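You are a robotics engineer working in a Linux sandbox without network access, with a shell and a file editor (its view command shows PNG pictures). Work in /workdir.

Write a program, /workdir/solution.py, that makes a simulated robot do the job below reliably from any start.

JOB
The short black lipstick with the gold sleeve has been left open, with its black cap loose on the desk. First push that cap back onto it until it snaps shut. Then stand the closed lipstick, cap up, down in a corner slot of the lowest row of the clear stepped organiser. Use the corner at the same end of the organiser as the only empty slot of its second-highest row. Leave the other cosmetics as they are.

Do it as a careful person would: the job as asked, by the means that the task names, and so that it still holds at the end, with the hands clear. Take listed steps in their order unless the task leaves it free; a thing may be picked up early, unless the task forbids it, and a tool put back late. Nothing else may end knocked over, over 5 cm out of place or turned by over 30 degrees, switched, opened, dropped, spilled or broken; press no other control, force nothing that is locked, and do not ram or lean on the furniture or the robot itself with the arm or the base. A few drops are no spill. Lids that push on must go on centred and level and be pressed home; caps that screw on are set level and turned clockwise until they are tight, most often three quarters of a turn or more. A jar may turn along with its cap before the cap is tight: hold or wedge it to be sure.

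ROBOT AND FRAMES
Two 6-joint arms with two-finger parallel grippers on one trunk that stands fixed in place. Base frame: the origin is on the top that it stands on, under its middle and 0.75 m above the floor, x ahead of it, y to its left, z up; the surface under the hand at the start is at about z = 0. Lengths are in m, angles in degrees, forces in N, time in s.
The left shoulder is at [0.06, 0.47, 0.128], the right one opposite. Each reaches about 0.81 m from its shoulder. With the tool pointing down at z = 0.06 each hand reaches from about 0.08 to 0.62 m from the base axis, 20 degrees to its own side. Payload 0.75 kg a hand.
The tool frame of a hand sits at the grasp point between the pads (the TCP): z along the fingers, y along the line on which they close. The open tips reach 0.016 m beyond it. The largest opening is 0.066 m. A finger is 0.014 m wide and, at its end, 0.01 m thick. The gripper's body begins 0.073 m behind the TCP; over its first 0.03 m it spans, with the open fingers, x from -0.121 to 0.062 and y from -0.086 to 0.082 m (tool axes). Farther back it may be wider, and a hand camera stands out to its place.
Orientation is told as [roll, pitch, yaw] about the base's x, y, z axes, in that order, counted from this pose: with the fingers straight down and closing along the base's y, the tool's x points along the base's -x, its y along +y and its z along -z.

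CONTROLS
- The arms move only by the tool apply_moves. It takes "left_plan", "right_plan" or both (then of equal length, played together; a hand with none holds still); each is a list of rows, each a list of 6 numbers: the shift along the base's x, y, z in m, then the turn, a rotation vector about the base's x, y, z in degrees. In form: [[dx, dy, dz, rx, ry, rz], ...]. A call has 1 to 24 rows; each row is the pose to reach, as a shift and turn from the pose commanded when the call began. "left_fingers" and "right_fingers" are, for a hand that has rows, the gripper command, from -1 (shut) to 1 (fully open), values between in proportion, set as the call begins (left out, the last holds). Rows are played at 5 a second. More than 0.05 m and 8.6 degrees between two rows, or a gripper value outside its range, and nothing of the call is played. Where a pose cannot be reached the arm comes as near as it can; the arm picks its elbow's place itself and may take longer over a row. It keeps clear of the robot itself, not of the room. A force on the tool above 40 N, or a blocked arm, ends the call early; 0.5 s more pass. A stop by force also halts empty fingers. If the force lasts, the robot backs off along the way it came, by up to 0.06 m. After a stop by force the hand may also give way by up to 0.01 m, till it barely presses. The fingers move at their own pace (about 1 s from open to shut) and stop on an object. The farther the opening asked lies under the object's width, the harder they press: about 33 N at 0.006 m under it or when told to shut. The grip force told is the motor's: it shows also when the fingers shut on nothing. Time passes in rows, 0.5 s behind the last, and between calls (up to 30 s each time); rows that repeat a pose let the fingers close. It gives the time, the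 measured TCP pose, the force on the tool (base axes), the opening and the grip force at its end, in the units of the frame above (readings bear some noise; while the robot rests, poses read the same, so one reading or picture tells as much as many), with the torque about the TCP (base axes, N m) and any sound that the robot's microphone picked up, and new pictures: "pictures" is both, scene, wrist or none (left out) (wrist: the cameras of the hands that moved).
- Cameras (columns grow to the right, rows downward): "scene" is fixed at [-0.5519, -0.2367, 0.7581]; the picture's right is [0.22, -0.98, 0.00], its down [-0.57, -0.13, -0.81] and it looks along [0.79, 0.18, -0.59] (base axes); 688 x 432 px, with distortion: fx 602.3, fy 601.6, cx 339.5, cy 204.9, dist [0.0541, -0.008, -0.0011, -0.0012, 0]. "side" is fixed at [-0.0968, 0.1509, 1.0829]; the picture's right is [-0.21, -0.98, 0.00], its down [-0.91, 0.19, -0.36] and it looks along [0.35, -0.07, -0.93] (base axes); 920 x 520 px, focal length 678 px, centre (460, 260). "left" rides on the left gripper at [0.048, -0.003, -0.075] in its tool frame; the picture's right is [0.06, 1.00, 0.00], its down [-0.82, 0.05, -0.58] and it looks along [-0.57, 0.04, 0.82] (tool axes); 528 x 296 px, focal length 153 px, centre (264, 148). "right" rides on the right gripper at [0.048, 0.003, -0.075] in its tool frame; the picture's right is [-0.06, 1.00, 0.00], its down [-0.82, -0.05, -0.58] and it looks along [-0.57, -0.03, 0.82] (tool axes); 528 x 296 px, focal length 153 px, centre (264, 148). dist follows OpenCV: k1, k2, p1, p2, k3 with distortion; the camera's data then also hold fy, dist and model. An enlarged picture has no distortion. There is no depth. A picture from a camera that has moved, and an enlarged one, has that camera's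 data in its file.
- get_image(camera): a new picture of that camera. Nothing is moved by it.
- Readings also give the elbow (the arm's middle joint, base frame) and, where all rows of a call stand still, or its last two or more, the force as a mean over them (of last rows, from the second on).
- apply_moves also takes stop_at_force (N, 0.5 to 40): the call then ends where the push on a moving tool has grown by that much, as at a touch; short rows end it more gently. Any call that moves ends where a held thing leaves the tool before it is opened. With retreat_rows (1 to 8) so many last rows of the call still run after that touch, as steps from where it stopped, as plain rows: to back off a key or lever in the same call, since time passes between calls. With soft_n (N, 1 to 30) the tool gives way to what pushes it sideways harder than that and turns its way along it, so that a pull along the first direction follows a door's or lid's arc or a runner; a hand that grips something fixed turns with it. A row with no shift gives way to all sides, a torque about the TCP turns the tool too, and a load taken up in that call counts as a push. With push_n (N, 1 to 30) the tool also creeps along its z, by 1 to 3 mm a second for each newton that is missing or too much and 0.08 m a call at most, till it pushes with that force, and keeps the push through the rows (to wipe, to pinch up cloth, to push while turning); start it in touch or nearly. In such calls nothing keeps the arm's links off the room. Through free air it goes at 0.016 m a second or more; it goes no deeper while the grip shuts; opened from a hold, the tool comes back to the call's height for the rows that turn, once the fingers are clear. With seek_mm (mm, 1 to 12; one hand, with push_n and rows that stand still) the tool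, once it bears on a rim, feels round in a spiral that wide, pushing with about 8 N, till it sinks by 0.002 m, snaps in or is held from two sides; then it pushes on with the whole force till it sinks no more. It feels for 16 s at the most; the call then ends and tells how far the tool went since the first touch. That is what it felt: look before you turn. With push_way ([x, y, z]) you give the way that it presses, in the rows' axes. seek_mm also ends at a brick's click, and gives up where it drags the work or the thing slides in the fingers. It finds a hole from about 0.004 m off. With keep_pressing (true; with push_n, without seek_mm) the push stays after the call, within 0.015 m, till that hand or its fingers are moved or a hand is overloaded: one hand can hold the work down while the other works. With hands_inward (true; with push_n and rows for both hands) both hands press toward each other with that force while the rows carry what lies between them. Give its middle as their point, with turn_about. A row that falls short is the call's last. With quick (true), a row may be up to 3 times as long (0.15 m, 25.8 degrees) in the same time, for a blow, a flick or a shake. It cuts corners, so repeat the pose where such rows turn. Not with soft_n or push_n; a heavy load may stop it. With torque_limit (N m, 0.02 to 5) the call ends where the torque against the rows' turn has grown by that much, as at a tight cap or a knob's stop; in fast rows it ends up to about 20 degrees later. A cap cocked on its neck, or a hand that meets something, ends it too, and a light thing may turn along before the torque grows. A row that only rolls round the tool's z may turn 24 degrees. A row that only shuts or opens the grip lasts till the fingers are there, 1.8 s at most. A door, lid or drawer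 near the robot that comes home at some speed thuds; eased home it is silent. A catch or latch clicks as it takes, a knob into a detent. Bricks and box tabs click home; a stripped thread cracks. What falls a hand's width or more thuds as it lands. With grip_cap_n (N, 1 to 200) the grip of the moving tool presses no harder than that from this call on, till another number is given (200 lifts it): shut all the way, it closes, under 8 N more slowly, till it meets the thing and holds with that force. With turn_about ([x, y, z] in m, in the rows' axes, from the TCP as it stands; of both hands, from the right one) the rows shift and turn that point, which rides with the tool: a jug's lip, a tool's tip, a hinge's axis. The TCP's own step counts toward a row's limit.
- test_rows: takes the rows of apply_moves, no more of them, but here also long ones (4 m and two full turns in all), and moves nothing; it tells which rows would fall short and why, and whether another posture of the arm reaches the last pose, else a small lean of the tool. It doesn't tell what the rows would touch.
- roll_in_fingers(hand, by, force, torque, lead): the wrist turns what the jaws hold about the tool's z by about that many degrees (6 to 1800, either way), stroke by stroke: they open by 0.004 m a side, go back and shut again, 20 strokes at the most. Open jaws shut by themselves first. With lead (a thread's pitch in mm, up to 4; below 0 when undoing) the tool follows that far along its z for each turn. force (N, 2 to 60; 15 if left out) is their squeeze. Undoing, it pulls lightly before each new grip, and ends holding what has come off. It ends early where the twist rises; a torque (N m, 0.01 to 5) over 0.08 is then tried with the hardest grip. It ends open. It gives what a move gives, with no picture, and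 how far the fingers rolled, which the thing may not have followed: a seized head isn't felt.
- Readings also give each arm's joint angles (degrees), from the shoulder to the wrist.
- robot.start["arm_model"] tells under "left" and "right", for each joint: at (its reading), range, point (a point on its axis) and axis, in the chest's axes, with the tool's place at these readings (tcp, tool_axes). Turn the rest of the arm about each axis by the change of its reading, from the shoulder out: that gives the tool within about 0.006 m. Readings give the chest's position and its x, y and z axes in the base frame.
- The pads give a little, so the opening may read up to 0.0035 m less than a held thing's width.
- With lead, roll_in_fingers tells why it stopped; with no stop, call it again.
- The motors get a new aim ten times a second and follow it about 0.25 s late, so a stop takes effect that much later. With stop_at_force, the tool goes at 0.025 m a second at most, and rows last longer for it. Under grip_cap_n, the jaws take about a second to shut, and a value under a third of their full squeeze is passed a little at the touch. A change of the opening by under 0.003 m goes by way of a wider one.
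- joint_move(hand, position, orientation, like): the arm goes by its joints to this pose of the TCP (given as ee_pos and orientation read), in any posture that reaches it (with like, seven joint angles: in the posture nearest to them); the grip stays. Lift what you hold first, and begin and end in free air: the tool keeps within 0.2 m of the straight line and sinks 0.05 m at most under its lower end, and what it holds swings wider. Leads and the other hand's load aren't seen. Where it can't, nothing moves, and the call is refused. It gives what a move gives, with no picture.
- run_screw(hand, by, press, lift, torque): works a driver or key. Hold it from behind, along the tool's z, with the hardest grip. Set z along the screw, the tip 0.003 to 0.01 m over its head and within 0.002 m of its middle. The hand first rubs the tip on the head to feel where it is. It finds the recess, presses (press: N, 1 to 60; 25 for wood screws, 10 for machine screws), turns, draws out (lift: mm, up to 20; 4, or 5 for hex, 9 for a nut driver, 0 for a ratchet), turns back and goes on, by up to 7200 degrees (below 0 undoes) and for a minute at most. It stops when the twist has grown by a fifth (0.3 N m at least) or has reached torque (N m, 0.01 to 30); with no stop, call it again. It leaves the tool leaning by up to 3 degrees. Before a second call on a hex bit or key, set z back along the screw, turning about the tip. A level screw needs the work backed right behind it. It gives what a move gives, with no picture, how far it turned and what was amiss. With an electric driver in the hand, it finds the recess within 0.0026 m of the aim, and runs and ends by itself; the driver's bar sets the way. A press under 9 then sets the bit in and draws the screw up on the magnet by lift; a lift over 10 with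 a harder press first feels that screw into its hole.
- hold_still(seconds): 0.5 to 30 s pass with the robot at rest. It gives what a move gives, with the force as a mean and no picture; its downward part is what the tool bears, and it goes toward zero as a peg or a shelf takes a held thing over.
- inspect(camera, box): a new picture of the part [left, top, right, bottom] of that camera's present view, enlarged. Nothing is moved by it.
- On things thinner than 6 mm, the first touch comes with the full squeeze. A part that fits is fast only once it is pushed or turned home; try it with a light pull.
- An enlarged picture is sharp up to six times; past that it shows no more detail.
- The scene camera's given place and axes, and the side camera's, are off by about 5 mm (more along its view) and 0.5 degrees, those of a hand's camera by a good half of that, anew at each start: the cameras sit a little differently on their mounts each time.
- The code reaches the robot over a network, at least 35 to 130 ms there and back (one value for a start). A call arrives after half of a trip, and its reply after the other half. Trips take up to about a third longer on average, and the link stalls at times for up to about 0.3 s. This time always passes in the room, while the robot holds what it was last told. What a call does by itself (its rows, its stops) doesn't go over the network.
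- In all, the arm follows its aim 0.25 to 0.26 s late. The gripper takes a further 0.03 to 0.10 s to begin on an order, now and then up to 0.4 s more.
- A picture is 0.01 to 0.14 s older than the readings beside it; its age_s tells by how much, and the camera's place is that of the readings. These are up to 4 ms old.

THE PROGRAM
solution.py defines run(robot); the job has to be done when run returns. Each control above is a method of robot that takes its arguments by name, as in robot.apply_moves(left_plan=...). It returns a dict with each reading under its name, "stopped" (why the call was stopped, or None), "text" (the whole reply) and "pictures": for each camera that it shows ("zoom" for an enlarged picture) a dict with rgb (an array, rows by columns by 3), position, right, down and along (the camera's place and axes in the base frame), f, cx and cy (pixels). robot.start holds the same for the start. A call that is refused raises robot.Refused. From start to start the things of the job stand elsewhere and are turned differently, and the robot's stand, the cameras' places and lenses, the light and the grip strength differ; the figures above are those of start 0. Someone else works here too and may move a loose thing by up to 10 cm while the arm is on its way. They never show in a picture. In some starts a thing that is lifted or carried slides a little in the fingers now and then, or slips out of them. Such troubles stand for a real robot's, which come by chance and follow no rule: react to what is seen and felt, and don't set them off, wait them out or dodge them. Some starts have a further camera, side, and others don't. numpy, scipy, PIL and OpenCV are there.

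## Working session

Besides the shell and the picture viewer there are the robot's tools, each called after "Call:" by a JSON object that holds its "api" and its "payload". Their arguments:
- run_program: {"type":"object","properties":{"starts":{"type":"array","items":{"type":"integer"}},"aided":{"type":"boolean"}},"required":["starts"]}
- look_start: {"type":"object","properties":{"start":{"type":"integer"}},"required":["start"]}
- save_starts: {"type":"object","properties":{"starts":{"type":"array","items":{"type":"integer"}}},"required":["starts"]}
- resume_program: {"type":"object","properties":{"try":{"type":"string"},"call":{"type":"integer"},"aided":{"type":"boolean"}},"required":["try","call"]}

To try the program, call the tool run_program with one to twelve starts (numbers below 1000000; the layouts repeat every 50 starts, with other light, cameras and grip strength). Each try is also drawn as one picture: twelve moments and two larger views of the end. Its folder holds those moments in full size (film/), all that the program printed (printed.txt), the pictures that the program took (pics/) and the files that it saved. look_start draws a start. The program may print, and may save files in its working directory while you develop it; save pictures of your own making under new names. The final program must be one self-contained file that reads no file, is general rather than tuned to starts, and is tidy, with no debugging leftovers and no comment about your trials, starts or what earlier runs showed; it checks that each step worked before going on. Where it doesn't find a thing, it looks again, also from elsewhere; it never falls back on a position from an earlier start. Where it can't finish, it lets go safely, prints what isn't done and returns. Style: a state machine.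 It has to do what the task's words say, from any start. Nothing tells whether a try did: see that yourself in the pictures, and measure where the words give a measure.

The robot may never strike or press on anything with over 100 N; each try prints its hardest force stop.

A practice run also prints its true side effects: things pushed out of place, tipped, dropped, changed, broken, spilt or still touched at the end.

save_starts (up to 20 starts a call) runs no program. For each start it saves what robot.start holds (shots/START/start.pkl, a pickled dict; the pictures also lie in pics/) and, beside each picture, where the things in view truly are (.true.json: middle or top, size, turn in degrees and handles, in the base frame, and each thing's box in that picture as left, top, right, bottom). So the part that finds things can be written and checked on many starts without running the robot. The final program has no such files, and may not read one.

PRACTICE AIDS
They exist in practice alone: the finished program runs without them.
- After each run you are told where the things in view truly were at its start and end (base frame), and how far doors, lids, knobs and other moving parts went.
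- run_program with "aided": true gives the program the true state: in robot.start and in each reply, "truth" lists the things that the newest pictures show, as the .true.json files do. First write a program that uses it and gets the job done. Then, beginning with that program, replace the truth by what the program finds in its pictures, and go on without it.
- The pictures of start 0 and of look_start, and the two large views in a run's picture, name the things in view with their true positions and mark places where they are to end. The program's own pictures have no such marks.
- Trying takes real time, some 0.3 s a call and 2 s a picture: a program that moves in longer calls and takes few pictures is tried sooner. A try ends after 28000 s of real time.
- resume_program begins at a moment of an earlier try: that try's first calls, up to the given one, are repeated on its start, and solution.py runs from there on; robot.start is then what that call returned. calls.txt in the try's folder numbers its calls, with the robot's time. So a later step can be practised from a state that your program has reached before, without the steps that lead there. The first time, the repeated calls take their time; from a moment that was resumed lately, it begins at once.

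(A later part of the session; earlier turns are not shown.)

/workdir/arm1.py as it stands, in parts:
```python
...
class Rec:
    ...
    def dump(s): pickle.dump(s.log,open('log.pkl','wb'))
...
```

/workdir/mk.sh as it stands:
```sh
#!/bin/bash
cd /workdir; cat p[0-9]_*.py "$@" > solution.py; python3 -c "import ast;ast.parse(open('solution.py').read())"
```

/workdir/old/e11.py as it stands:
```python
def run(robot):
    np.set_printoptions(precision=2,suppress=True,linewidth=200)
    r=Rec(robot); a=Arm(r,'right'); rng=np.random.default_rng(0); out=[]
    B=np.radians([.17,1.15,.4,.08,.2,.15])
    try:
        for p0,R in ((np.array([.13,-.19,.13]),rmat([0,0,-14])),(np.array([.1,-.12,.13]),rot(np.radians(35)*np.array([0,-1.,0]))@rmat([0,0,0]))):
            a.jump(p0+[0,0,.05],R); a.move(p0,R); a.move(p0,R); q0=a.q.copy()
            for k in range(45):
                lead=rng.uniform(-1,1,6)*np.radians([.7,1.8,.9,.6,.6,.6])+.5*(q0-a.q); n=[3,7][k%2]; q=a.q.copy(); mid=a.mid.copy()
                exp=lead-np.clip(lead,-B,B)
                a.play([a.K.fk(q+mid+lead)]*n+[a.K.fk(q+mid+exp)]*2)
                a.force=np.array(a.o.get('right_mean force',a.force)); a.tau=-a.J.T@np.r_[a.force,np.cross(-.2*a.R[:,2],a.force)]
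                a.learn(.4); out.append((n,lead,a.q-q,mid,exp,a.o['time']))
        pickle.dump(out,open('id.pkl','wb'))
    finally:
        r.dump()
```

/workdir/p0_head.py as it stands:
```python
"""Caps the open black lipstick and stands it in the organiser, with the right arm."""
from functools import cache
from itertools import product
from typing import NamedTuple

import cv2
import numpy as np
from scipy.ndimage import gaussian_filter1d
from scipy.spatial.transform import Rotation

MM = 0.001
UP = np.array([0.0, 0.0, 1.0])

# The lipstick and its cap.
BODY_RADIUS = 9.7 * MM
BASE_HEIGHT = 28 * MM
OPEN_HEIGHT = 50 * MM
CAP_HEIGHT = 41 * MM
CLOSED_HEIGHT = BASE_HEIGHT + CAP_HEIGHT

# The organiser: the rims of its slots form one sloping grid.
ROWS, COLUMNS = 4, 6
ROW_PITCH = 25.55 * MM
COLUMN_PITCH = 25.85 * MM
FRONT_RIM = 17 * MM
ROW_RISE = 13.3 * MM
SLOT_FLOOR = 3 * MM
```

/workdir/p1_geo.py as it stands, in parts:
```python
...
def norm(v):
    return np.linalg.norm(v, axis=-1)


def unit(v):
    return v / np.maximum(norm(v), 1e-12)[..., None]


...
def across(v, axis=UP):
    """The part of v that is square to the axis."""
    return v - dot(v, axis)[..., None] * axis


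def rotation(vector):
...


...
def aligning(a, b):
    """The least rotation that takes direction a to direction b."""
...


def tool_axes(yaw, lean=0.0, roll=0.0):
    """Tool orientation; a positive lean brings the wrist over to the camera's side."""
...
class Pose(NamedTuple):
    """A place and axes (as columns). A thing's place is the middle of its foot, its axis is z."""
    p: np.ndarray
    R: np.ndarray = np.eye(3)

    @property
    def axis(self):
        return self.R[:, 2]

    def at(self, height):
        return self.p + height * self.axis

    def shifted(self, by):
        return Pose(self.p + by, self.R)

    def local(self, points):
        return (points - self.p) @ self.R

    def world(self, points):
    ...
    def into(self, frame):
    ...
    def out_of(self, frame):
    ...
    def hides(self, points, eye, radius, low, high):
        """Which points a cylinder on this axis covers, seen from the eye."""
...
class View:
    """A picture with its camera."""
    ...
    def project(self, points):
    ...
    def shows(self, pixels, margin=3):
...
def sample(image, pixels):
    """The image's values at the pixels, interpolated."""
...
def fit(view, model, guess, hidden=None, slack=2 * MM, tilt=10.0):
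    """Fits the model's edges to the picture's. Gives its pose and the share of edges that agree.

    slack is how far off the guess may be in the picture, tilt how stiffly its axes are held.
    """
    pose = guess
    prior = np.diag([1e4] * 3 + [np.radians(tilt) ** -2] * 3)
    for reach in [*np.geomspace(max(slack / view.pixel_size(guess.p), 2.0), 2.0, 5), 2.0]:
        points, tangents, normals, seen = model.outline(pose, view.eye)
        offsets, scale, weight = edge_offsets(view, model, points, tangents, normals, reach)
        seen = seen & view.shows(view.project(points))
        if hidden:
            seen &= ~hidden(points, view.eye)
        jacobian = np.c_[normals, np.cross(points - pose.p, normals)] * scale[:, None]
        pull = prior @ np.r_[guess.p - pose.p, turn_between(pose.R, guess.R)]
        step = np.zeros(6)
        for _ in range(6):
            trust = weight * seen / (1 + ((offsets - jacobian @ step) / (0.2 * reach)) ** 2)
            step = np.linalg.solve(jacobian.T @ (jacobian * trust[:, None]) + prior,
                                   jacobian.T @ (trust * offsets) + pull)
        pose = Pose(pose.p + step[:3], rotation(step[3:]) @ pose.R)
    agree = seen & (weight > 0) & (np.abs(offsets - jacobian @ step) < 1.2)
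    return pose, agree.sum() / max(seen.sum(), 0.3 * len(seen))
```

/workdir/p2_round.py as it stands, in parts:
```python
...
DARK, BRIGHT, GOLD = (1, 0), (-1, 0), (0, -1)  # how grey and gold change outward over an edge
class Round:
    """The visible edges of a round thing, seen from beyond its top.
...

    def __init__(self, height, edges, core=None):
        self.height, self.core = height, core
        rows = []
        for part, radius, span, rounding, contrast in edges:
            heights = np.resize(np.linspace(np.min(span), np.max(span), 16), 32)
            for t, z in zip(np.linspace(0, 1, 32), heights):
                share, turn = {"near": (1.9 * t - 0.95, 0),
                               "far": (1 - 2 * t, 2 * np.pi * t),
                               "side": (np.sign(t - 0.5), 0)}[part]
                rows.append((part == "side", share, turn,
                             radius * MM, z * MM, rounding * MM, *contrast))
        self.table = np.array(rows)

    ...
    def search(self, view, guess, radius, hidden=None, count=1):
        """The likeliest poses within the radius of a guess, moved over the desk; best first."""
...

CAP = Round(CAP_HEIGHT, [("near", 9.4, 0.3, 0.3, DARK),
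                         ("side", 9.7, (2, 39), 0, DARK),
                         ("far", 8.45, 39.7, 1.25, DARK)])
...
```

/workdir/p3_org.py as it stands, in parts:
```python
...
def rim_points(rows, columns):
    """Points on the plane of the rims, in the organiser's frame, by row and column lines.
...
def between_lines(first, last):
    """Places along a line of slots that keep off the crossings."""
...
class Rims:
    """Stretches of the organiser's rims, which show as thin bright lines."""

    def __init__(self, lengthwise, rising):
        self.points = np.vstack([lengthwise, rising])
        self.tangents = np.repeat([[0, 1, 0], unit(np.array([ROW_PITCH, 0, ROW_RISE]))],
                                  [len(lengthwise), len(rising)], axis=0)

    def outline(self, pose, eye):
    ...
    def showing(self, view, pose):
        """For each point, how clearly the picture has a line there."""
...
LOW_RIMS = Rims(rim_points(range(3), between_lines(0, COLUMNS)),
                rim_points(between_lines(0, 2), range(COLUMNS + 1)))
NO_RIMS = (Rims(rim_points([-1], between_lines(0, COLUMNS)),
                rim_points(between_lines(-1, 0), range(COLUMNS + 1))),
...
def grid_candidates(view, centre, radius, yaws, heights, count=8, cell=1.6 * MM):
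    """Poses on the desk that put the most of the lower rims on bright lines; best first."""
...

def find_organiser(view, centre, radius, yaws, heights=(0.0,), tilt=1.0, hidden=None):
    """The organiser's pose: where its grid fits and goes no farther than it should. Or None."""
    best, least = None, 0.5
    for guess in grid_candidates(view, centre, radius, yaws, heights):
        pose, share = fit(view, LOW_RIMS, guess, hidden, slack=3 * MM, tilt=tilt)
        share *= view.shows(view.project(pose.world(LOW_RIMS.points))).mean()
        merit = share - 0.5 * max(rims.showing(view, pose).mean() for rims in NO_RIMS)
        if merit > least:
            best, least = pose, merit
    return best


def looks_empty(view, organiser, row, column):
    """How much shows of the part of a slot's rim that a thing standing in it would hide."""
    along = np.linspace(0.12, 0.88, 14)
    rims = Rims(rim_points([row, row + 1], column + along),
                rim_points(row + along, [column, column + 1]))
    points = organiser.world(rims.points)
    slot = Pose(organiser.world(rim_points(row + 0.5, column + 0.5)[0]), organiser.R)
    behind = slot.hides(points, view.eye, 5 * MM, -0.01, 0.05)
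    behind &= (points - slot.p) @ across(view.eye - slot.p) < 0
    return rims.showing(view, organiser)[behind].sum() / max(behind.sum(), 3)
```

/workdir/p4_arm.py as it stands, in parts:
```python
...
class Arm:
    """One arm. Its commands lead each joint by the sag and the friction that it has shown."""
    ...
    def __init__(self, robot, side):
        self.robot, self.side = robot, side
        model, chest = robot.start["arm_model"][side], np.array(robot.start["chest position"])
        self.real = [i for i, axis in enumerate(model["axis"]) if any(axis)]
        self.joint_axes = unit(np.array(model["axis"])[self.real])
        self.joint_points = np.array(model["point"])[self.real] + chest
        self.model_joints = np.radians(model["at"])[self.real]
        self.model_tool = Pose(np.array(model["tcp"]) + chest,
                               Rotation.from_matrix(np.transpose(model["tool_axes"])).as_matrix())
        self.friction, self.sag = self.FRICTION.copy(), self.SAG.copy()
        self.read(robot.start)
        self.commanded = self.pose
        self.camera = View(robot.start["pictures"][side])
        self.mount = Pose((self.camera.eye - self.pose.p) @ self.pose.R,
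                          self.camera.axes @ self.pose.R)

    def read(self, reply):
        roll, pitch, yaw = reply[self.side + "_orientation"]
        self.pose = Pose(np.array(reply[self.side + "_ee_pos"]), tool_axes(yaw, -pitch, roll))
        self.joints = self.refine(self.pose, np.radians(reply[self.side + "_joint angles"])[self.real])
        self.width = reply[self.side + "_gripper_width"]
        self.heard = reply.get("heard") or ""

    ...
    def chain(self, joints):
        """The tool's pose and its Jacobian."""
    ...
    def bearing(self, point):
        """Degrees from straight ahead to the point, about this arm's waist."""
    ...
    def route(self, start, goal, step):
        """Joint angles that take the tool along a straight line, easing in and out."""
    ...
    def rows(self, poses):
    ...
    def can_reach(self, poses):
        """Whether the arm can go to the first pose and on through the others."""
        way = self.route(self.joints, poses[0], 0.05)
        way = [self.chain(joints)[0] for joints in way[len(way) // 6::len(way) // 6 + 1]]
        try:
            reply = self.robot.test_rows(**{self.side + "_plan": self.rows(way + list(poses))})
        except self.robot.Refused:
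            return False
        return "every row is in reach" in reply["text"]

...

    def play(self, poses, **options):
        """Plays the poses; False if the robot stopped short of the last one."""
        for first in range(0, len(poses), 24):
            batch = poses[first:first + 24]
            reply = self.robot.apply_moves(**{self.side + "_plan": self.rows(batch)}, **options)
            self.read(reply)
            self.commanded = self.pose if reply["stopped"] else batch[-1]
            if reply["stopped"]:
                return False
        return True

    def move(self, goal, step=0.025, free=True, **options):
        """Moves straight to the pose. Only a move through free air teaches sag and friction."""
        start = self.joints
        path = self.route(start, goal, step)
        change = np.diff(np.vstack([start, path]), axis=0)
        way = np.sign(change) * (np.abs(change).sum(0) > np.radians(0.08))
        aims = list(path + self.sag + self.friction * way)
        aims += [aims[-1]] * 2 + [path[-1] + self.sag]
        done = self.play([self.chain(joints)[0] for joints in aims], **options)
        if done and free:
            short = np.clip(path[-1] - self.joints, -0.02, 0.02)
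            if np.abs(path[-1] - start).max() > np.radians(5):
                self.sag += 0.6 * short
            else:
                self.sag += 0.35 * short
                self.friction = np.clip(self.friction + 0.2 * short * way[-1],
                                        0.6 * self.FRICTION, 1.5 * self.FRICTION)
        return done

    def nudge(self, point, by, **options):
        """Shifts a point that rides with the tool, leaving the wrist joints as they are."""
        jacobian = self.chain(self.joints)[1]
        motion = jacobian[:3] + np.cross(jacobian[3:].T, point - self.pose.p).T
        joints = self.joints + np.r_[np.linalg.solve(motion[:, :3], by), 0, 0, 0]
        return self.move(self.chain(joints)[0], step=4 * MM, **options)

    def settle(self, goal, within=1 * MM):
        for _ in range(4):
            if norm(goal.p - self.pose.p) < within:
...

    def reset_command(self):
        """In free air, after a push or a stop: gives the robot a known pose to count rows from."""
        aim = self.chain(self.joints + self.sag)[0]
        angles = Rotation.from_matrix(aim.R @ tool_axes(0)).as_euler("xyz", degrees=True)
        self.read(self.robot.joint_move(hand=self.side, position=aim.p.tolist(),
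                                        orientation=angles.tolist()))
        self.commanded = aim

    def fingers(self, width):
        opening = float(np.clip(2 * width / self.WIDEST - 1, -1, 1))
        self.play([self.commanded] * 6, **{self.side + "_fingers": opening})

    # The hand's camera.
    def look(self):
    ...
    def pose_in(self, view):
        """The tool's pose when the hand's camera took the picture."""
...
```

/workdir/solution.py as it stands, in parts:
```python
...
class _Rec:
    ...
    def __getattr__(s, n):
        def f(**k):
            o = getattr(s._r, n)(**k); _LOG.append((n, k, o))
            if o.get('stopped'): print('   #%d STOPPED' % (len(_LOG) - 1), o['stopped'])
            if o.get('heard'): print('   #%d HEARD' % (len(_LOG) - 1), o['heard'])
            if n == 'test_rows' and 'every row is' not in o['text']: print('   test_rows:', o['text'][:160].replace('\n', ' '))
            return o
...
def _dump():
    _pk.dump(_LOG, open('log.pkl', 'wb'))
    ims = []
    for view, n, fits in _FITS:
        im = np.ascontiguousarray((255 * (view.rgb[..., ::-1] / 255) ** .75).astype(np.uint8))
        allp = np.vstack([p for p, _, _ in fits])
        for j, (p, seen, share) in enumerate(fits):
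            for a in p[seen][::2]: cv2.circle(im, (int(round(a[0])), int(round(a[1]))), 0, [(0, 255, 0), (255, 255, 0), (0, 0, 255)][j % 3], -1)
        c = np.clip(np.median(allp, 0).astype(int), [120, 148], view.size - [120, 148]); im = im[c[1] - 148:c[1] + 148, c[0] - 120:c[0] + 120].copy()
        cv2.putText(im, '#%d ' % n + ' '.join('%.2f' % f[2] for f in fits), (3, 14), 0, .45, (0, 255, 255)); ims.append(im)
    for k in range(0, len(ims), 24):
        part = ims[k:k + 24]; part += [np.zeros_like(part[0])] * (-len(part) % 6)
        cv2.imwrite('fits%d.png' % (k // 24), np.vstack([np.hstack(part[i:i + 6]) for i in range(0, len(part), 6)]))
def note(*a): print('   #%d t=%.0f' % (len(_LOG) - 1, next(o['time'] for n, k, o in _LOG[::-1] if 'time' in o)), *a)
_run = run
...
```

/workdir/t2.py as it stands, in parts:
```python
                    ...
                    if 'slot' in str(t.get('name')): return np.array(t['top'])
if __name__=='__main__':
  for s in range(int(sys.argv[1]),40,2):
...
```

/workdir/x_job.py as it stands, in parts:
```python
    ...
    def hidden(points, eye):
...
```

View /workdir/runs/017_start9/fits0.png

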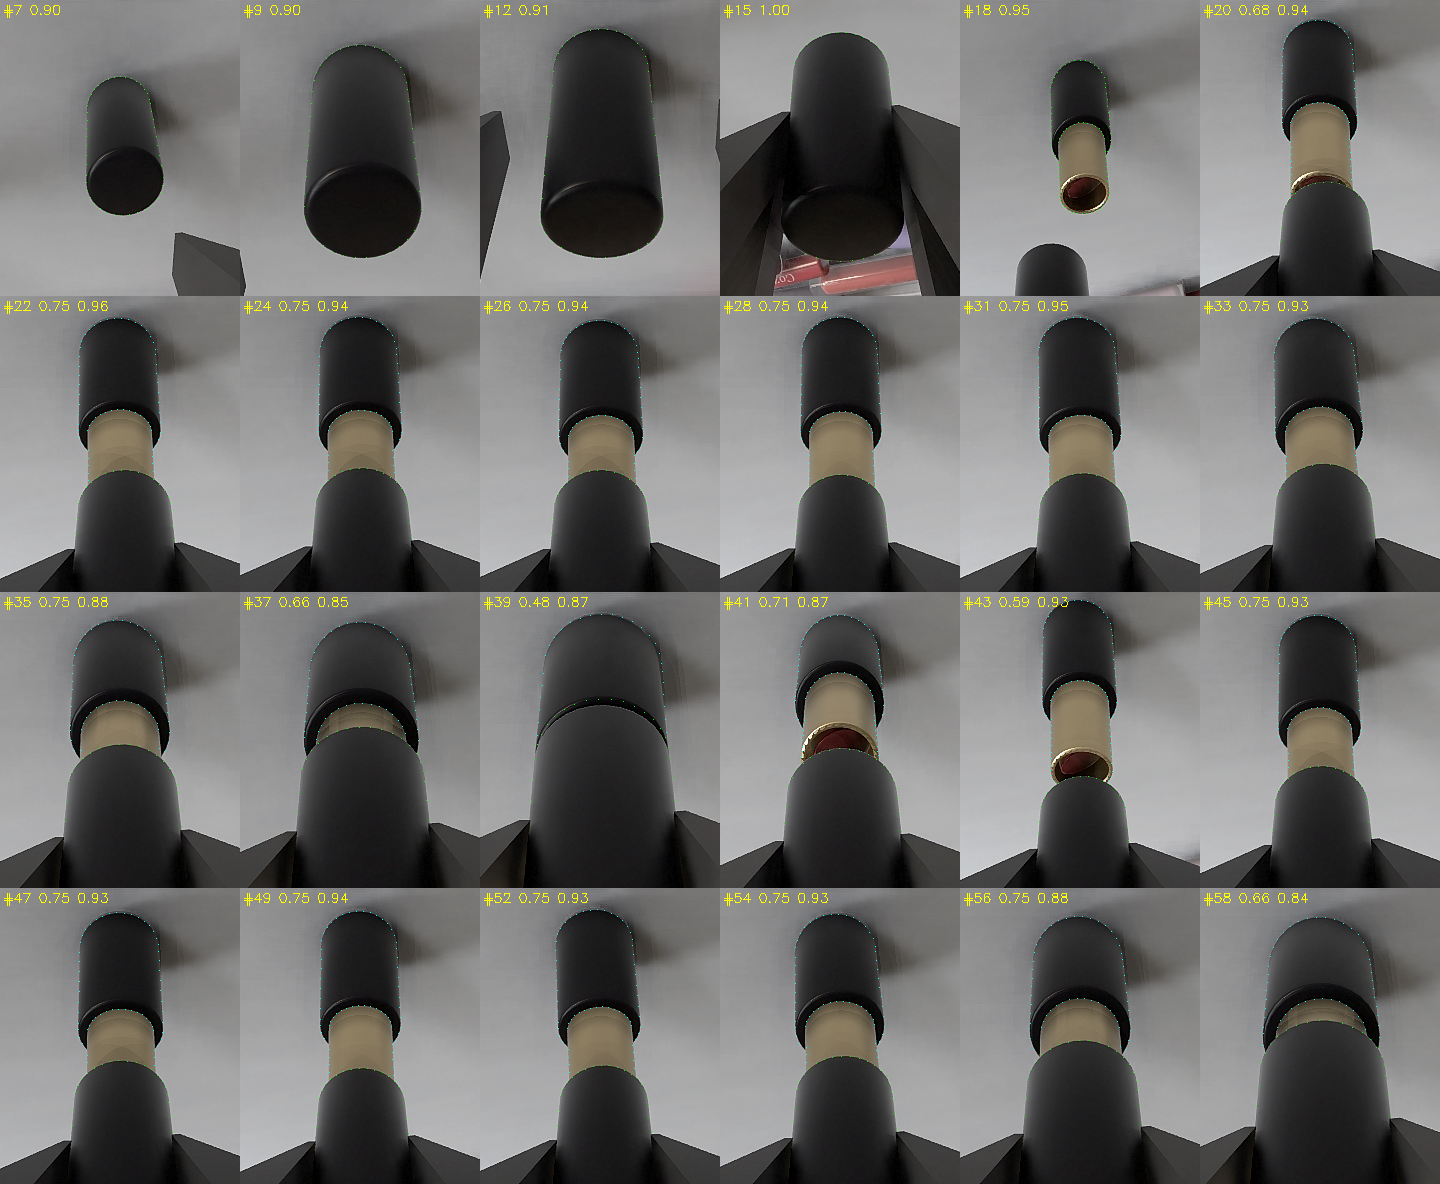

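```bash
cd /workdir; mv x_job.py old/; python3 - <<'E'
import re
s=open('p0_head.py').read()
s=s.replace('''SLOT_FLOOR = 3 * MM
''','''SLOT_FLOOR = 3 * MM


class Setback(Exception):
    """A step did not turn out as it should."""
''')
open('p0_head.py','w').write(s)

s=open('p3_org.py').read()
s=s.replace('''NO_RIMS = (''','''ALL_RIMS = Rims(rim_points(range(ROWS + 1), between_lines(0, COLUMNS)),
                rim_points(between_lines(0, ROWS), range(COLUMNS + 1)))
NO_RIMS = (''')
a=s.index('def find_organiser'); b=s.index('def looks_empty')
s=s[:a]+'''def find_organiser(view, centre, radius, yaws, heights=(0.0,), tilt=0.1, hidden=None, in_view=0.9):
    """The organiser's pose: where its grid fits and goes no farther than it should. Or None."""
    best, least = None, 0.5
    for guess in grid_candidates(view, centre, radius, yaws, heights):
        pose, share = fit(view, LOW_RIMS, guess, hidden, slack=3 * MM, tilt=tilt)
        merit = share - 0.5 * max(rims.showing(view, pose).mean() for rims in NO_RIMS)
        if merit > least and view.shows(view.project(pose.world(LOW_RIMS.points))).mean() > in_view:
            best, least = pose, merit
    return best


'''+s[b:]
s+='''

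def corner_column(view, organiser):
    """The end column on the side of the second-highest row's empty slot; None if unclear."""
    organiser, _ = fit(view, ALL_RIMS, organiser, slack=1 * MM, tilt=3)
    empty = [looks_empty(view, organiser, ROWS - 2, column) for column in range(COLUMNS)]
    first, last = max(empty[:COLUMNS // 2]), max(empty[COLUMNS // 2:])
    if max(first, last) > 0.6 and abs(first - last) > 0.35:
        return 0 if first > last else COLUMNS - 1
    return None
'''
open('p3_org.py','w').write(s)

s=open('p1_geo.py').read()
s=s.replace('''    def at(self, height):''','''    @property
    def heading(self):
        """Degrees from straight ahead to the x axis."""
        return np.degrees(np.arctan2(self.R[1, 0], self.R[0, 0]))

    def at(self, height):''')
s=s.replace('''    prior = np.diag([1e4] * 3 + [np.radians(tilt) ** -2] * 3)
''','''    prior = np.diag([1e4] * 3 + [*np.radians([tilt, tilt, max(tilt, model.spin)]) ** -2])
''') if False else s
open('p1_geo.py','w').write(s)

s=open('p4_arm.py').read()
a=s.index('    def play('); b=s.index('    def nudge(')
s=s[:a]+'''    def play(self, poses, **options):
        for first in range(0, len(poses), 24):
            batch = poses[first:first + 24]
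            reply = self.robot.apply_moves(**{self.side + "_plan": self.rows(batch)}, **options)
            self.read(reply)
            self.commanded = self.pose if reply["stopped"] else batch[-1]
            if reply["stopped"]:
                raise Setback(f"the arm was stopped: {reply['stopped']}")

    def move(self, goal, step=0.025, free=True, **options):
        """Moves straight to the pose. Only a move through free air teaches sag and friction."""
        start = self.joints
        path = self.route(start, goal, step)
        change = np.diff(np.vstack([start, path]), axis=0)
        way = np.sign(change) * (np.abs(change).sum(0) > np.radians(0.08))
        aims = list(path + self.sag + self.friction * way)
        aims += [aims[-1]] * 2 + [path[-1] + self.sag]
        self.play([self.chain(joints)[0] for joints in aims], **options)
        if not free:
            return
        if norm(goal.p - self.pose.p) > 30 * MM:
            raise Setback("the arm fell short of its aim")
        short = np.clip(path[-1] - self.joints, -0.02, 0.02)
        if np.abs(path[-1] - start).max() > np.radians(5):
            self.sag += 0.6 * short
        else:
            self.sag += 0.35 * short
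            self.friction = np.clip(self.friction + 0.2 * short * way[-1],
                                    0.6 * self.FRICTION, 1.5 * self.FRICTION)

    def travel(self, goal, height, **options):
        """Goes up, over and down to the pose, with the TCP no lower than the height on the way."""
        if self.pose.p[2] < height - 0.02:
            self.move(self.pose.shifted((height - self.pose.p[2]) * UP), step=0.015)
        if goal.p[2] < height - 0.02:
            self.move(goal.shifted((height - goal.p[2]) * UP))
        self.move(goal, **options)

'''+s[b:]
s=s.replace('''        return self.move(self.chain(joints)[0], step=4 * MM, **options)''','''        self.move(self.chain(joints)[0], step=4 * MM, **options)''')
s=s.replace('''    def reset_command(self):''','''    def push(self, way, force, rows):
        """Goes on that way until it presses with the force."""
        self.play([self.commanded] * rows, push_n=force, push_way=way.tolist())
        self.commanded = self.pose

    def reset_command(self):''')
s=s.replace('''        self.heard = reply.get("heard") or ""''','''        self.heard += reply.get("heard") or ""''')
s=s.replace('''        self.read(robot.start)
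''','''        self.heard = ""
        self.read(robot.start)
''')
open('p4_arm.py','w').write(s)
E
cat > p5_hand.py <<'E'


LEAN = 15.0             # of the tool against the axis of the thing that it grips
OPENING = 40 * MM
CARRY_HEIGHT = 78 * MM  # of a carried thing's foot
FREE_HEIGHT = 0.14      # of the empty hand on its way


def grip_pose(thing, yaw, height):
    return Pose(thing.at(height), aligning(UP, thing.axis) @ tool_axes(yaw, LEAN))


def usual_hold(model):
    """How a thing sits in the tool's frame when it is gripped as planned."""
    return Pose(np.zeros(3)).into(grip_pose(Pose(np.zeros(3)), 0, model.grip))


def holding(held, foot, yaw, up=UP, tilt=0.0):
    """The tool's pose that has a held thing's foot there and its top tilted toward the camera."""
    axes = tool_axes(yaw, LEAN + tilt)
    axis = rotation(np.radians(tilt) * unit(np.cross(up, axes[:, 0]))) @ up
    axes = aligning(axes @ held.axis, axis) @ axes
    return Pose(foot - axes @ held.p, axes)


class Hand(Arm):
    """The working arm. load is the model of what it holds, held that thing's pose in the tool."""

    load = held = None

    @property
    def thing(self):
        return self.held.out_of(self.pose)

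    def yaw_for(self, place, poses_at, widest=180):
        """The yaw at which the arm reaches the poses, as near as can be to facing sideways."""
        for off in range(0, widest + 1, 15):
            for yaw in {self.bearing(place) - 90 + way * off for way in (1, -1)}:
                poses = poses_at(yaw)
                if poses and self.can_reach(poses):
                    return yaw
        return None

    # Seeing.

    def cover(self, view):
        """Tells which points the held thing hides in the picture."""
        if self.load is None:
            return None
        thing, top = self.held.out_of(self.pose_in(view)), self.load.height
        return lambda points, eye: thing.hides(points, eye, BODY_RADIUS + 0.5 * MM, -0.5 * MM, top)

    def spot(self, model, guess, radius):
        """A thing's pose, from a close look within the radius of the guess."""
        view = self.zoom([guess.p, guess.at(model.height)], radius + 12 * MM)
        cover = self.cover(view)
        fits = [fit(view, model, place, cover, slack=3 * MM)
                for place in model.search(view, guess, radius, cover, count=3)]
        pose, share = max(fits, key=lambda entry: entry[1], default=(None, 0))
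        if share < 0.7:
            raise Setback(f"the {model.name} is not where it was")
        return pose

    def fit_held(self, view, model, held, **options):
        tool = self.pose_in(view)

        def behind_fingers(points, eye):
            local = tool.local(points)
            return (local[..., 2] < 18.5 * MM) & (np.abs(local[..., 1]) > 6.5 * MM)

        pose, share = fit(view, model, held.out_of(tool), behind_fingers, **options)
        return pose.into(tool), share

    def measure_load(self):
        """Finds how the thing sits in the fingers, where it may have slid or swung."""
        if self.width < 10 * MM:
            name, self.load = self.load.name, None
            raise Setback(f"the {name} is not in the fingers")
        view = self.zoom([self.thing.at(-8 * MM), self.thing.at(self.load.height)], 13 * MM)
        best = 0
        for swing, slide in product((0, -12, 12, -24, 24), (0, 5, -5, 10)):
            turn = rotation([0, np.radians(swing), 0])
            guess = Pose(turn @ self.held.at(-slide * MM), turn @ self.held.R)
            held, share = self.fit_held(view, self.load, guess, slack=3 * MM, tilt=5)
            if share > best + 0.05:
                found, best = held, share
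            if best > 0.9:
                break
        if best < 0.6:
            raise Setback(f"the {self.load.name} cannot be made out in the fingers")
        self.held = found

    def follow_load(self, view):
        """Checks in a picture that the thing still sits as it did."""
        held, share = self.fit_held(view, self.load, self.held, slack=1.5 * MM, tilt=0.3)
        if share < 0.5 or norm(held.p - self.held.p) > 1.2 * MM or self.width < 10 * MM:
            self.measure_load()
        else:
            self.held = Pose(held.p, self.held.R)

    # Handling.

    def grip(self, model, thing, neighbour=None):
        """Grips a standing thing from above, with the fingers away from a neighbour."""
        def poses_at(yaw):
            gap = neighbour.p - thing.p if neighbour else UP
            if norm(gap) > 60 * MM or abs(unit(gap) @ tool_axes(yaw)[:, 1]) < 0.6:
                return [grip_pose(thing, yaw, z) for z in (FREE_HEIGHT, model.grip - 8 * MM)]

        yaw = self.yaw_for(thing.p, poses_at)
        if yaw is None:
            raise Setback(f"the {model.name} is out of reach")
        self.travel(grip_pose(thing, yaw, model.height + 45 * MM), FREE_HEIGHT, **self.opened(OPENING))
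        thing = self.spot(model, thing, 45 * MM)
        for height, within in ((model.height + 23 * MM, 2 * MM), (model.grip, 1 * MM)):
            self.move(grip_pose(thing, yaw, height), step=0.012)
            self.settle(grip_pose(thing, yaw, height), within)
            thing = self.spot(model, thing, 6 * MM)
        held = thing.into(self.pose)
        self.fingers(0)
        self.load = model
        self.held = Pose(held.p * [1, 0, 1], aligning(UP, unit(held.axis * [1, 0, 1])))
        if abs(self.width - 2 * BODY_RADIUS) > 4 * MM:
            self.release()
            raise Setback(f"the fingers missed the {model.name}")

    def release(self):
        self.load = None
        self.fingers(OPENING)

    def rise(self, by):
        """Draws straight up, away from whatever it touches."""
        self.move(self.pose.shifted(by * UP), step=0.008, free=False)
        self.reset_command()
E
python3 - <<'E'
s=open('/workdir/p4_arm.py').read()
s=s.replace('''    def fingers(self, width):
        opening = float(np.clip(2 * width / self.WIDEST - 1, -1, 1))
        self.play([self.commanded] * 6, **{self.side + "_fingers": opening})
''','''    def opened(self, width):
        """The option of a move that sets the fingers to this width."""
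        return {self.side + "_fingers": 2 * width / self.WIDEST - 1}

    def fingers(self, width):
        self.play([self.commanded] * 6, **self.opened(width))
''')
open('/workdir/p4_arm.py','w').write(s)
s=open('/workdir/p2_round.py').read()
s=s.replace('''    def __init__(self, height, edges, core=None):
        self.height, self.core = height, core
''','''    def __init__(self, name, height, grip, edges, core=None):
        self.name, self.height, self.grip, self.core = name, height, grip, core
''')
a=s.index('CAP = Round(')
s=s[:a]+'''CAP = Round("cap", CAP_HEIGHT, 33 * MM,
            [("near", 9.4, 0.3, 0.3, DARK), ("side", 9.7, (2, 39), 0, DARK),
             ("far", 8.45, 39.7, 1.25, DARK)])
OPEN = Round("open lipstick", OPEN_HEIGHT, 26 * MM,
             [("near", 8.3, 1.7, 1.4, DARK), ("side", 9.7, (3, 27), 0, DARK),
              ("far", 8.9, 27.1, 0.8, DARK), ("near", 7.65, 28, 0, BRIGHT),
              ("side", 7.45, (33, 49), 0, GOLD), ("far", 7.2, 49.5, 0.4, GOLD)],
             core=(8.2 * MM, BASE_HEIGHT, OPEN_HEIGHT))
CLOSED = Round("closed lipstick", CLOSED_HEIGHT, BASE_HEIGHT + CAP.grip,
               [("near", 8.3, 1.7, 1.4, DARK), ("side", 9.7, (3, 27), 0, DARK),
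                ("side", 9.7, (30, 67), 0, DARK), ("far", 8.45, 67.7, 1.25, DARK)])
'''
open('/workdir/p2_round.py','w').write(s)
E
cat > p6_job.py <<'E'


# ---------------------------------------------------------------- the job

HOOK_TILT = 20.0
DESK = np.array([0.2, -0.15, 0.0])  # the middle of the desk in the right hand's reach
REST = Pose(np.array([0.3, -0.42, 0.25]), tool_axes(0))
VANTAGES = [Pose(np.array(place), tool_axes(yaw, -10))
            for place, yaw in (([0.24, -0.18, 0.22], 0), ([0.14, -0.24, 0.2], 75),
                               ([0.18, -0.12, 0.2], -60), ([0.08, -0.2, 0.2], 0))]


class Job:
    """A state machine: each state takes one step, checks it and returns the next state."""

    MOST_SETBACKS = 12

    def __init__(self, robot):
        self.robot, self.hand = robot, Hand(robot, "right")
        self.cameras = [name for name in ("scene", "side") if name in robot.start["pictures"]]
        self.organiser = self.column = self.lipstick = self.yaw = None
        self.snapped = False

    def run(self):
        state, setbacks = self.make_way, 0
        while state:
            try:
                state = state()
            except (Setback, self.robot.Refused) as setback:
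                print(f"{state.__name__}: {setback}")
                setbacks += 1
                if state == self.give_up:
                    return
                state = self.recover if setbacks <= self.MOST_SETBACKS else self.give_up

    # Looking around.

    def views(self):
        """Wide pictures, each with the means to enlarge it: first from here, then from elsewhere."""
        hand = self.hand
        for place in (None, REST, *VANTAGES):
            if place:
                hand.travel(place, 0.2)
            for name in self.cameras if place is None or place is REST else ():
                view = View(self.robot.get_image(camera=name)["pictures"][name])
                yield view, partial(enlarge, self.robot, name, view)
            yield hand.look(), hand.zoom

    def find(self, *models):
        """The first of these things that is seen standing on the desk, as (model, pose)."""
        for view, zoom in self.views():
            for model in models:
                for guess in model.search(view, Pose(DESK), 0.3, count=4):
                    close = zoom([guess.p, guess.at(model.height)], 20 * MM)
                    for place in model.search(close, guess, 8 * MM):
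                        if fit(close, model, place, slack=3 * MM, tilt=3)[1] > 0.8:
                            return model, place
        raise Setback(f"the {models[0].name} is nowhere to be seen")

    def bare_spots(self):
        """Places on the desk where nothing lies and the hand works well; the nearest first."""
        waist = self.hand.joint_points[0] * [1, 1, 0]
        spots = [waist + radius * rotation(np.radians(bearing) * UP)[:, 0]
                 for radius in (0.27, 0.3) for bearing in range(60, 101, 5)]
        view = View(self.robot.get_image(camera="scene")["pictures"]["scene"])
        shade = np.log(view.grey + 12)
        detail = np.abs(cv2.GaussianBlur(shade, (0, 0), 1.5) - cv2.GaussianBlur(shade, (0, 0), 6))
        patch = np.array(list(product(np.arange(-45, 46, 3), np.arange(-45, 46, 3), [0]))) * MM
        patch = patch[norm(patch) < 45 * MM]
        return sorted((spot for spot in spots if sample(detail, view.project(spot + patch)).max() < 0.12),
                      key=lambda spot: norm(spot - self.hand.pose.p))

    def capping_yaw(self, place):
        """The yaw at which the hand can put the cap on a lipstick that stands there, or None."""
        held = self.hand.held if self.hand.load is CAP else usual_hold(CAP)
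        steps = ((CARRY_HEIGHT, HOOK_TILT), (OPEN_HEIGHT - 5 * MM, HOOK_TILT), (BASE_HEIGHT - 5 * MM, 0))
        return self.hand.yaw_for(place, lambda yaw: [holding(held, place + z * UP, yaw, UP, tilt)
                                                     for z, tilt in steps], widest=90)

    # States: getting ready.

    def make_way(self):
        """Takes the left hand off the working side."""
        left = Arm(self.robot, "left")
        if left.pose.p[1] < 0.3:
            left.travel(Pose(REST.p * [1, -1, 1], REST.R), REST.p[2])
        self.hand.reset_command()
        return self.choose_slot

    def choose_slot(self):
        """Finds the organiser and reads from its second-highest row which corner is meant."""
        hand = self.hand
        for view, zoom in self.views():
            rough = find_organiser(view, DESK + [0.1, 0, 0], 0.3, range(0, 360, 3))
            for back in (0.02, 0.06) if rough else ():
                yaws = rough.heading + np.arange(-9, 10, 3)
                hand.travel(Pose(rough.world(np.array([-back, 0, 0.2])), tool_axes(rough.heading, LEAN)), 0.2)
                close = hand.zoom(rough.world(rim_points([-1, ROWS], [0, COLUMNS])), 35 * MM)
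                self.organiser = find_organiser(close, rough.p, 0.05, yaws, (-0.01, 0.0, 0.01), 5, hand.cover(close))
                self.column = corner_column(close, self.organiser) if self.organiser else None
                if self.column is not None:
                    return self.take_stock
        raise Setback("the organiser's empty slot cannot be made out")

    def take_stock(self):
        """Decides from what is in the hand and on the desk what has to be done next."""
        hand = self.hand
        if self.column is None:
            return self.choose_slot
        if hand.load is CLOSED:
            return self.carry
        if hand.load is OPEN:
            return self.set_down
        model, self.lipstick = self.find(OPEN) if hand.load else self.find(OPEN, CLOSED)
        if model is CLOSED:
            hand.grip(CLOSED, self.lipstick)
            return self.press
        self.yaw = self.capping_yaw(self.lipstick.p)
        if self.yaw is None:
            return self.set_down if hand.load else self.take_lipstick
        return self.bring_cap if hand.load else self.take_cap

    def take_lipstick(self):
        """Picks up an open lipstick that stands where the hand has no room to cap it."""
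        self.hand.grip(OPEN, self.lipstick, self.find(CAP)[1])
        self.hand.rise(30 * MM)
        self.hand.measure_load()
        return self.set_down

    def set_down(self):
        """Stands the held thing on a bare part of the desk."""
        hand = self.hand
        for spot in self.bare_spots():
            yaw = self.capping_yaw(spot)
            if yaw is not None:
                break
        else:
            raise Setback("there is no room on the desk")
        hand.travel(holding(hand.held, spot + 25 * MM * UP, yaw), CARRY_HEIGHT + hand.load.grip)
        hand.measure_load()
        hand.move(holding(hand.held, spot + 12 * MM * UP, yaw), step=0.008, free=False)
        hand.push(-UP, 3, 12)
        hand.release()
        hand.rise(80 * MM)
        return self.take_stock

    # States: capping.

    def take_cap(self):
        hand = self.hand
        hand.grip(CAP, self.find(CAP)[1], self.lipstick)
        hand.rise(CARRY_HEIGHT)
        hand.measure_load()
        return self.bring_cap

    def bring_cap(self):
        """Brings the cap, tilted, to just above the lipstick."""
        hand = self.hand
        hand.travel(holding(hand.held, self.lipstick.at(CARRY_HEIGHT), self.yaw, UP, HOOK_TILT),
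                    CARRY_HEIGHT + CAP.grip)
        hand.measure_load()
        self.lipstick = hand.spot(OPEN, self.lipstick, 45 * MM)
        self.put_cap(self.mouth(), 5, 14, HOOK_TILT, step=8 * MM)
        self.lipstick = hand.spot(OPEN, self.lipstick, 6 * MM)
        return self.hook

    def mouth(self):
        """The frame at the top of the sleeve, with x toward the hand's camera."""
        up = self.lipstick.axis
        facing = unit(across(tool_axes(self.yaw)[:, 0], up))
        return Pose(self.lipstick.at(OPEN_HEIGHT), np.c_[facing, np.cross(up, facing), up])

    def put_cap(self, mouth, x, z, tilt, **options):
        foot = mouth.world(np.array([x, 0, z]) * MM)
        self.hand.move(holding(self.hand.held, foot, self.yaw, mouth.axis, tilt), **options)

    def cap_offset(self):
        """Where the cap's opening is, in mm from the top of the sleeve, by one picture of both."""
        hand = self.hand
        view = hand.zoom([self.lipstick.p, hand.thing.at(10 * MM)], 12 * MM)
        hand.follow_load(view)
        self.lipstick, share = fit(view, OPEN, self.lipstick, hand.cover(view), slack=3 * MM)
        if share < 0.6:
            raise Setback("the lipstick has moved")
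        return self.mouth().local(hand.held.out_of(hand.pose_in(view)).p) / MM

    def hook(self):
        """Lowers the tilted cap's low lip in front of the sleeve and draws it back against it."""
        hand = self.hand
        self.put_cap(self.mouth(), 4.5, 4.5, HOOK_TILT, step=4 * MM)
        for _ in range(10):
            miss = [4, 0, 0.7] - self.cap_offset()
            if (np.abs(miss) < [1.5, 0.6, 0.8]).all():
                break
            miss[2] += 1.5 * (abs(miss[1]) > 1.2)
            hand.nudge(hand.thing.p, self.mouth().R @ miss * MM)
        else:
            raise Setback("the cap would not line up with the sleeve")
        self.standing = self.mouth()
        hand.nudge(hand.thing.p, self.standing.R[:, 0] * (miss[0] - 6.5) * MM, free=False)
        if self.cap_offset()[0] < -1.2:
            raise Setback("the cap's lip passed over the sleeve")
        return self.slide_on

    def slide_on(self):
        """Rights the cap about its hooked lip and slides it down the sleeve."""
        for x, z, tilt in ((-2.5, -1.3, 20), (-2, -3.2, 13), (-1, -6.2, 6), (0, -11, 0)):
            mouth = Pose(self.lipstick.p + OPEN_HEIGHT * self.standing.axis, self.standing.R)
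            self.put_cap(mouth, x, z, tilt, step=2 * MM, free=False)
            offset = self.cap_offset()
        if norm(offset[:2]) > 2 or offset[2] > -5:
            raise Setback("the cap did not go over the sleeve")
        self.hand.heard = ""
        self.put_cap(self.mouth(), 0, -20, 0, step=2 * MM, free=False)
        return self.press

    def press(self):
        """Presses the cap home, then lifts by it: the lipstick has to come along, at full length."""
        hand = self.hand
        for force in (12, 20, 28):
            hand.push(-hand.thing.axis, force, 10)
            if "snap" in hand.heard or self.snapped:
                self.snapped = True
                break
        hand.rise(45 * MM)
        if hand.load is CAP:
            hand.load, hand.held = CLOSED, Pose(hand.held.at(-BASE_HEIGHT), hand.held.R)
        hand.measure_load()
        return self.carry

    # States: putting it away.

    def slot(self):
        """The frame on the floor of the chosen slot."""
        x, y, _ = rim_points(0.5, self.column + 0.5)[0]
        return Pose(self.organiser.world(np.array([x, y, SLOT_FLOOR])), self.organiser.R)

    def over_slot(self, height):
        """The tool's pose with the lipstick over the slot, and its body turned off the tall things."""
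        slot = self.slot()
        yaw = slot.heading + (20 if self.column else -20)
        return holding(self.hand.held, slot.at(height), yaw, slot.axis)

    def slot_view(self, margin):
        inward = -3 if self.column else 3
        corner = rim_points([0, 2], [self.column + 0.5, self.column + 0.5 + inward])
        return self.hand.zoom(self.organiser.world(corner), margin)

    def carry(self):
        """Carries the closed lipstick to above the slot and finds the slot again from there."""
        hand, known = self.hand, self.organiser
        hand.travel(self.over_slot(65 * MM), 65 * MM + CLOSED.grip)
        hand.measure_load()
        view = self.slot_view(40 * MM)
        self.organiser = find_organiser(view, known.p, 18 * MM, known.heading + np.arange(-6, 7, 3),
                                        (-0.008, 0.0, 0.008), 5, hand.cover(view), 0.4)
        if self.organiser is None:
            self.column = None
            raise Setback("the organiser is not where it was")
        return self.lower

    def slot_offset(self):
        """Where the lipstick's foot is from the middle of the slot's floor, by one picture of both."""
        hand = self.hand
        view = self.slot_view(18 * MM)
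        hand.follow_load(view)
        self.organiser, share = fit(view, LOW_RIMS, self.organiser, hand.cover(view), slack=3 * MM, tilt=3)
        if share < 0.4:
            raise Setback("the slot is lost from sight")
        return self.slot().local(hand.held.out_of(hand.pose_in(view)).p)

    def lower(self):
        """Lowers the lipstick into the slot, centring it on the way, and sets it on the floor."""
        hand = self.hand
        for height, within in ((40 * MM, 0.8 * MM), (24 * MM, 1 * MM), (9 * MM, 1.5 * MM)):
            hand.move(self.over_slot(height), step=5 * MM, free=height > 30 * MM)
            for _ in range(6):
                miss = height * UP - self.slot_offset()
                if norm(miss[:2]) < within and abs(miss[2]) < 4 * MM:
                    break
                hand.nudge(hand.thing.p, self.organiser.R @ miss, free=height > 30 * MM)
            else:
                raise Setback("the lipstick would not line up with the slot")
        hand.push(-self.slot().axis, 3, 10)
        if norm(self.slot_offset()) > 5 * MM:
            raise Setback("the lipstick did not reach the slot's floor")
        return self.let_go

    def let_go(self):
        """Lets go, sees that the lipstick stands in the slot, and takes the hand away."""
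        hand = self.hand
        hand.release()
        hand.rise(45 * MM)
        view = self.slot_view(35 * MM)
        self.organiser, _ = fit(view, LOW_RIMS, self.organiser, slack=3 * MM, tilt=3)
        lipstick, share = fit(view, CLOSED, self.slot(), slack=4 * MM)
        if share < 0.5 or norm(lipstick.p - self.slot().p) > 6 * MM:
            raise Setback("the lipstick does not stand in the slot")
        hand.travel(REST, 0.2)
        print("Done: the lipstick is capped and stands in the corner slot.")
        return None

    # States: when something went wrong.

    def recover(self):
        """Draws back and checks what the hand still holds."""
        hand = self.hand
        if hand.pose.p[2] < 0.11:
            hand.rise(50 * MM)
        hand.reset_command()
        if hand.load:
            hand.measure_load()
        return self.take_stock

    def give_up(self):
        print("Not done:", "the lipstick is not in its slot." if self.snapped
              else "the lipstick is neither capped nor in its slot.")
        if self.hand.load:
            self.set_down()
        self.hand.travel(REST, 0.2)
        return None


def run(robot):
    Job(robot).run()
E
sed -i 's/from functools import cache/from functools import cache, partial/' p0_head.py
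cat > dev.py <<'E'


import pickle as _pk, traceback as _tb, time as _time
np.set_printoptions(precision=1, suppress=True, linewidth=200)
_LOG = []; _FITS = []; _NOTES = []
def note(*a):
    t = next((o['time'] for n, k, o in _LOG[::-1] if 'time' in o), 0)
    _NOTES.append('#%d t=%.0f ' % (len(_LOG) - 1, t) + ' '.join(str(x) for x in a))
class _Rec:
    def __init__(s, r): s._r = r; s.start = r.start; s.Refused = r.Refused; _LOG.append(('start', {}, r.start))
    def __getattr__(s, n):
        def f(**k):
            try: o = getattr(s._r, n)(**k)
            except s.Refused as e: note('REFUSED', n, str(e)[:200]); raise
            _LOG.append((n, k, o))
            if o.get('stopped'): note('STOPPED', o['stopped'])
            if o.get('heard'): note('HEARD', o['heard'])
            if n == 'test_rows' and 'every row is' not in o['text']: note('test_rows:', o['text'][:130].replace('\n', ' '))
            return o
        return f
_vinit = View.__init__
def _vi(self, p): _vinit(self, p); self.rgb = np.asarray(p['rgb']); self.n = len(_LOG) - 1
View.__init__ = _vi
_fit = fit
def fit(view, model, guess, hidden=None, **k):
    pose, share = _fit(view, model, guess, hidden, **k)
    pts, _, _, seen = model.outline(pose, view.eye)
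    if hidden: seen = seen & ~hidden(pts, view.eye)
    if not _FITS or _FITS[-1][0] is not view: _FITS.append((view, {}))
    d = _FITS[-1][1]; key = getattr(model, 'name', 'org')
    if key not in d or share > d[key][2]: d[key] = (view.project(pts), seen, share)
    return pose, share
def _show(x):
    if isinstance(x, Pose): return 'P%s ax%s' % (x.p * 1000, np.degrees(x.axis[:2]))
    if isinstance(x, Round): return x.name
    if isinstance(x, tuple): return ' '.join(_show(a) for a in x)
    if isinstance(x, np.ndarray): return str(x * 1000 if np.abs(x).max() < .2 else x)
    if isinstance(x, float): return '%.1f' % x
    return getattr(x, '__name__', str(x))
def _shares(): return ' '.join('%s=%.2f' % (k[:4], v[2]) for k, v in _FITS[-1][1].items()) if _FITS else ''
def _wrap(cls, name, extra=lambda s: ''):
    f = getattr(cls, name)
    def g(self, *a, **k):
        try: r = f(self, *a, **k)
        except Setback as e:
            if not hasattr(e, 'told'): note('SETBACK in', name, ':', e, '|', _shares()); e.told = 1
            raise
        note(name, '->', _show(r), extra(self)); return r
    g.__name__ = name; setattr(cls, name, g)
for _n, _f in list(vars(Job).items()):
    if callable(_f) and _n not in ('__init__', 'run', 'views', 'mouth', 'put_cap', 'slot', 'over_slot', 'slot_view', 'bare_spots', 'cap_offset', 'slot_offset', 'choose_slot', 'carry', 'find'): _wrap(Job, _n)
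_wrap(Job, 'find', lambda s: _shares())
for _n in ('choose_slot', 'carry'): _wrap(Job, _n, lambda s: 'col %s slot %s %s' % (s.column, _show(s.slot()), _shares()))
_wrap(Job, 'cap_offset', lambda s: 'lip %s capTilt %s %s' % (_show(s.lipstick), np.degrees(s.hand.thing.axis @ s.mouth().R)[:2], _shares()))
_wrap(Job, 'slot_offset', lambda s: 'slot %s tilt %s %s' % (_show(s.slot()), np.degrees(s.hand.thing.axis @ s.slot().R)[:2], _shares()))
_wrap(Hand, 'spot', lambda s: _shares())
for _n in ('measure_load', 'grip'): _wrap(Hand, _n, lambda s: 'held %s w=%.1f %s' % (_show(s.held), s.width * 1000, _shares()))
_wrap(Hand, 'push', lambda s: '%s F%s' % (s.pose.p * 1000, _LOG[-1][2].get('right_mean force')))
_le = looks_empty
def looks_empty(*a):
    r = _le(*a); _NOTES.append('    empty %d %.2f' % (a[-1], r)) if a[-1] == 0 else _NOTES.__setitem__(-1, _NOTES[-1] + ' %.2f' % r); return r
def _dump():
    open('notes.txt', 'w').write('\n'.join(_NOTES) + '\n')
    _pk.dump(_LOG, open('log.pkl', 'wb'))
    ims = []
    for view, fits in _FITS:
        im = np.ascontiguousarray((255 * (view.rgb[..., ::-1] / 255) ** .75).astype(np.uint8))
        for j, (p, seen, share) in enumerate(fits.values()):
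            for a in p[seen & view.shows(p)]: cv2.circle(im, (int(round(a[0])), int(round(a[1]))), 0, [(0, 255, 0), (255, 255, 0), (0, 0, 255)][j % 3], -1)
        im = cv2.resize(im, (528, 296), interpolation=cv2.INTER_AREA)[:, 84:-84].copy()
        cv2.putText(im, '#%d ' % view.n + ' '.join('%s %.2f' % (k[:4], f[2]) for k, f in fits.items()), (3, 14), 0, .45, (0, 255, 255)); ims.append(im)
    for k in range(0, len(ims), 20):
        part = ims[k:k + 20]; part += [np.zeros_like(part[0])] * (-len(part) % 5)
        cv2.imwrite('fits%d.png' % (k // 20), np.vstack([np.hstack(part[i:i + 5]) for i in range(0, len(part), 5)]))
_run = run
def run(robot):
    try: _run(_Rec(robot))
    except Exception: print(_tb.format_exc()); note(_tb.format_exc())
    finally: _dump()
E
./mk.sh dev.py; python3 -c "
from lib import *
for m in (CAP,OPEN,CLOSED): print(usual_hold(m))
print(holding(usual_hold(CAP),np.zeros(3),30,UP,20).R-tool_axes(30,35))"
```

```text
Pose(p=array([0.01, 0.  , 0.03]), R=array([[-0.97,  0.  , -0.26],
       [ 0.  ,  1.  ,  0.  ],
       [ 0.26,  0.  , -0.97]]))
Pose(p=array([0.01, 0.  , 0.03]), R=array([[-0.97,  0.  , -0.26],
       [ 0.  ,  1.  ,  0.  ],
       [ 0.26,  0.  , -0.97]]))
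Pose(p=array([0.02, 0.  , 0.06]), R=array([[-0.97,  0.  , -0.26],
       [ 0.  ,  1.  ,  0.  ],
       [ 0.26,  0.  , -0.97]]))
[[0. 0. 0.]
 [0. 0. 0.]
 [0. 0. 0.]]
```

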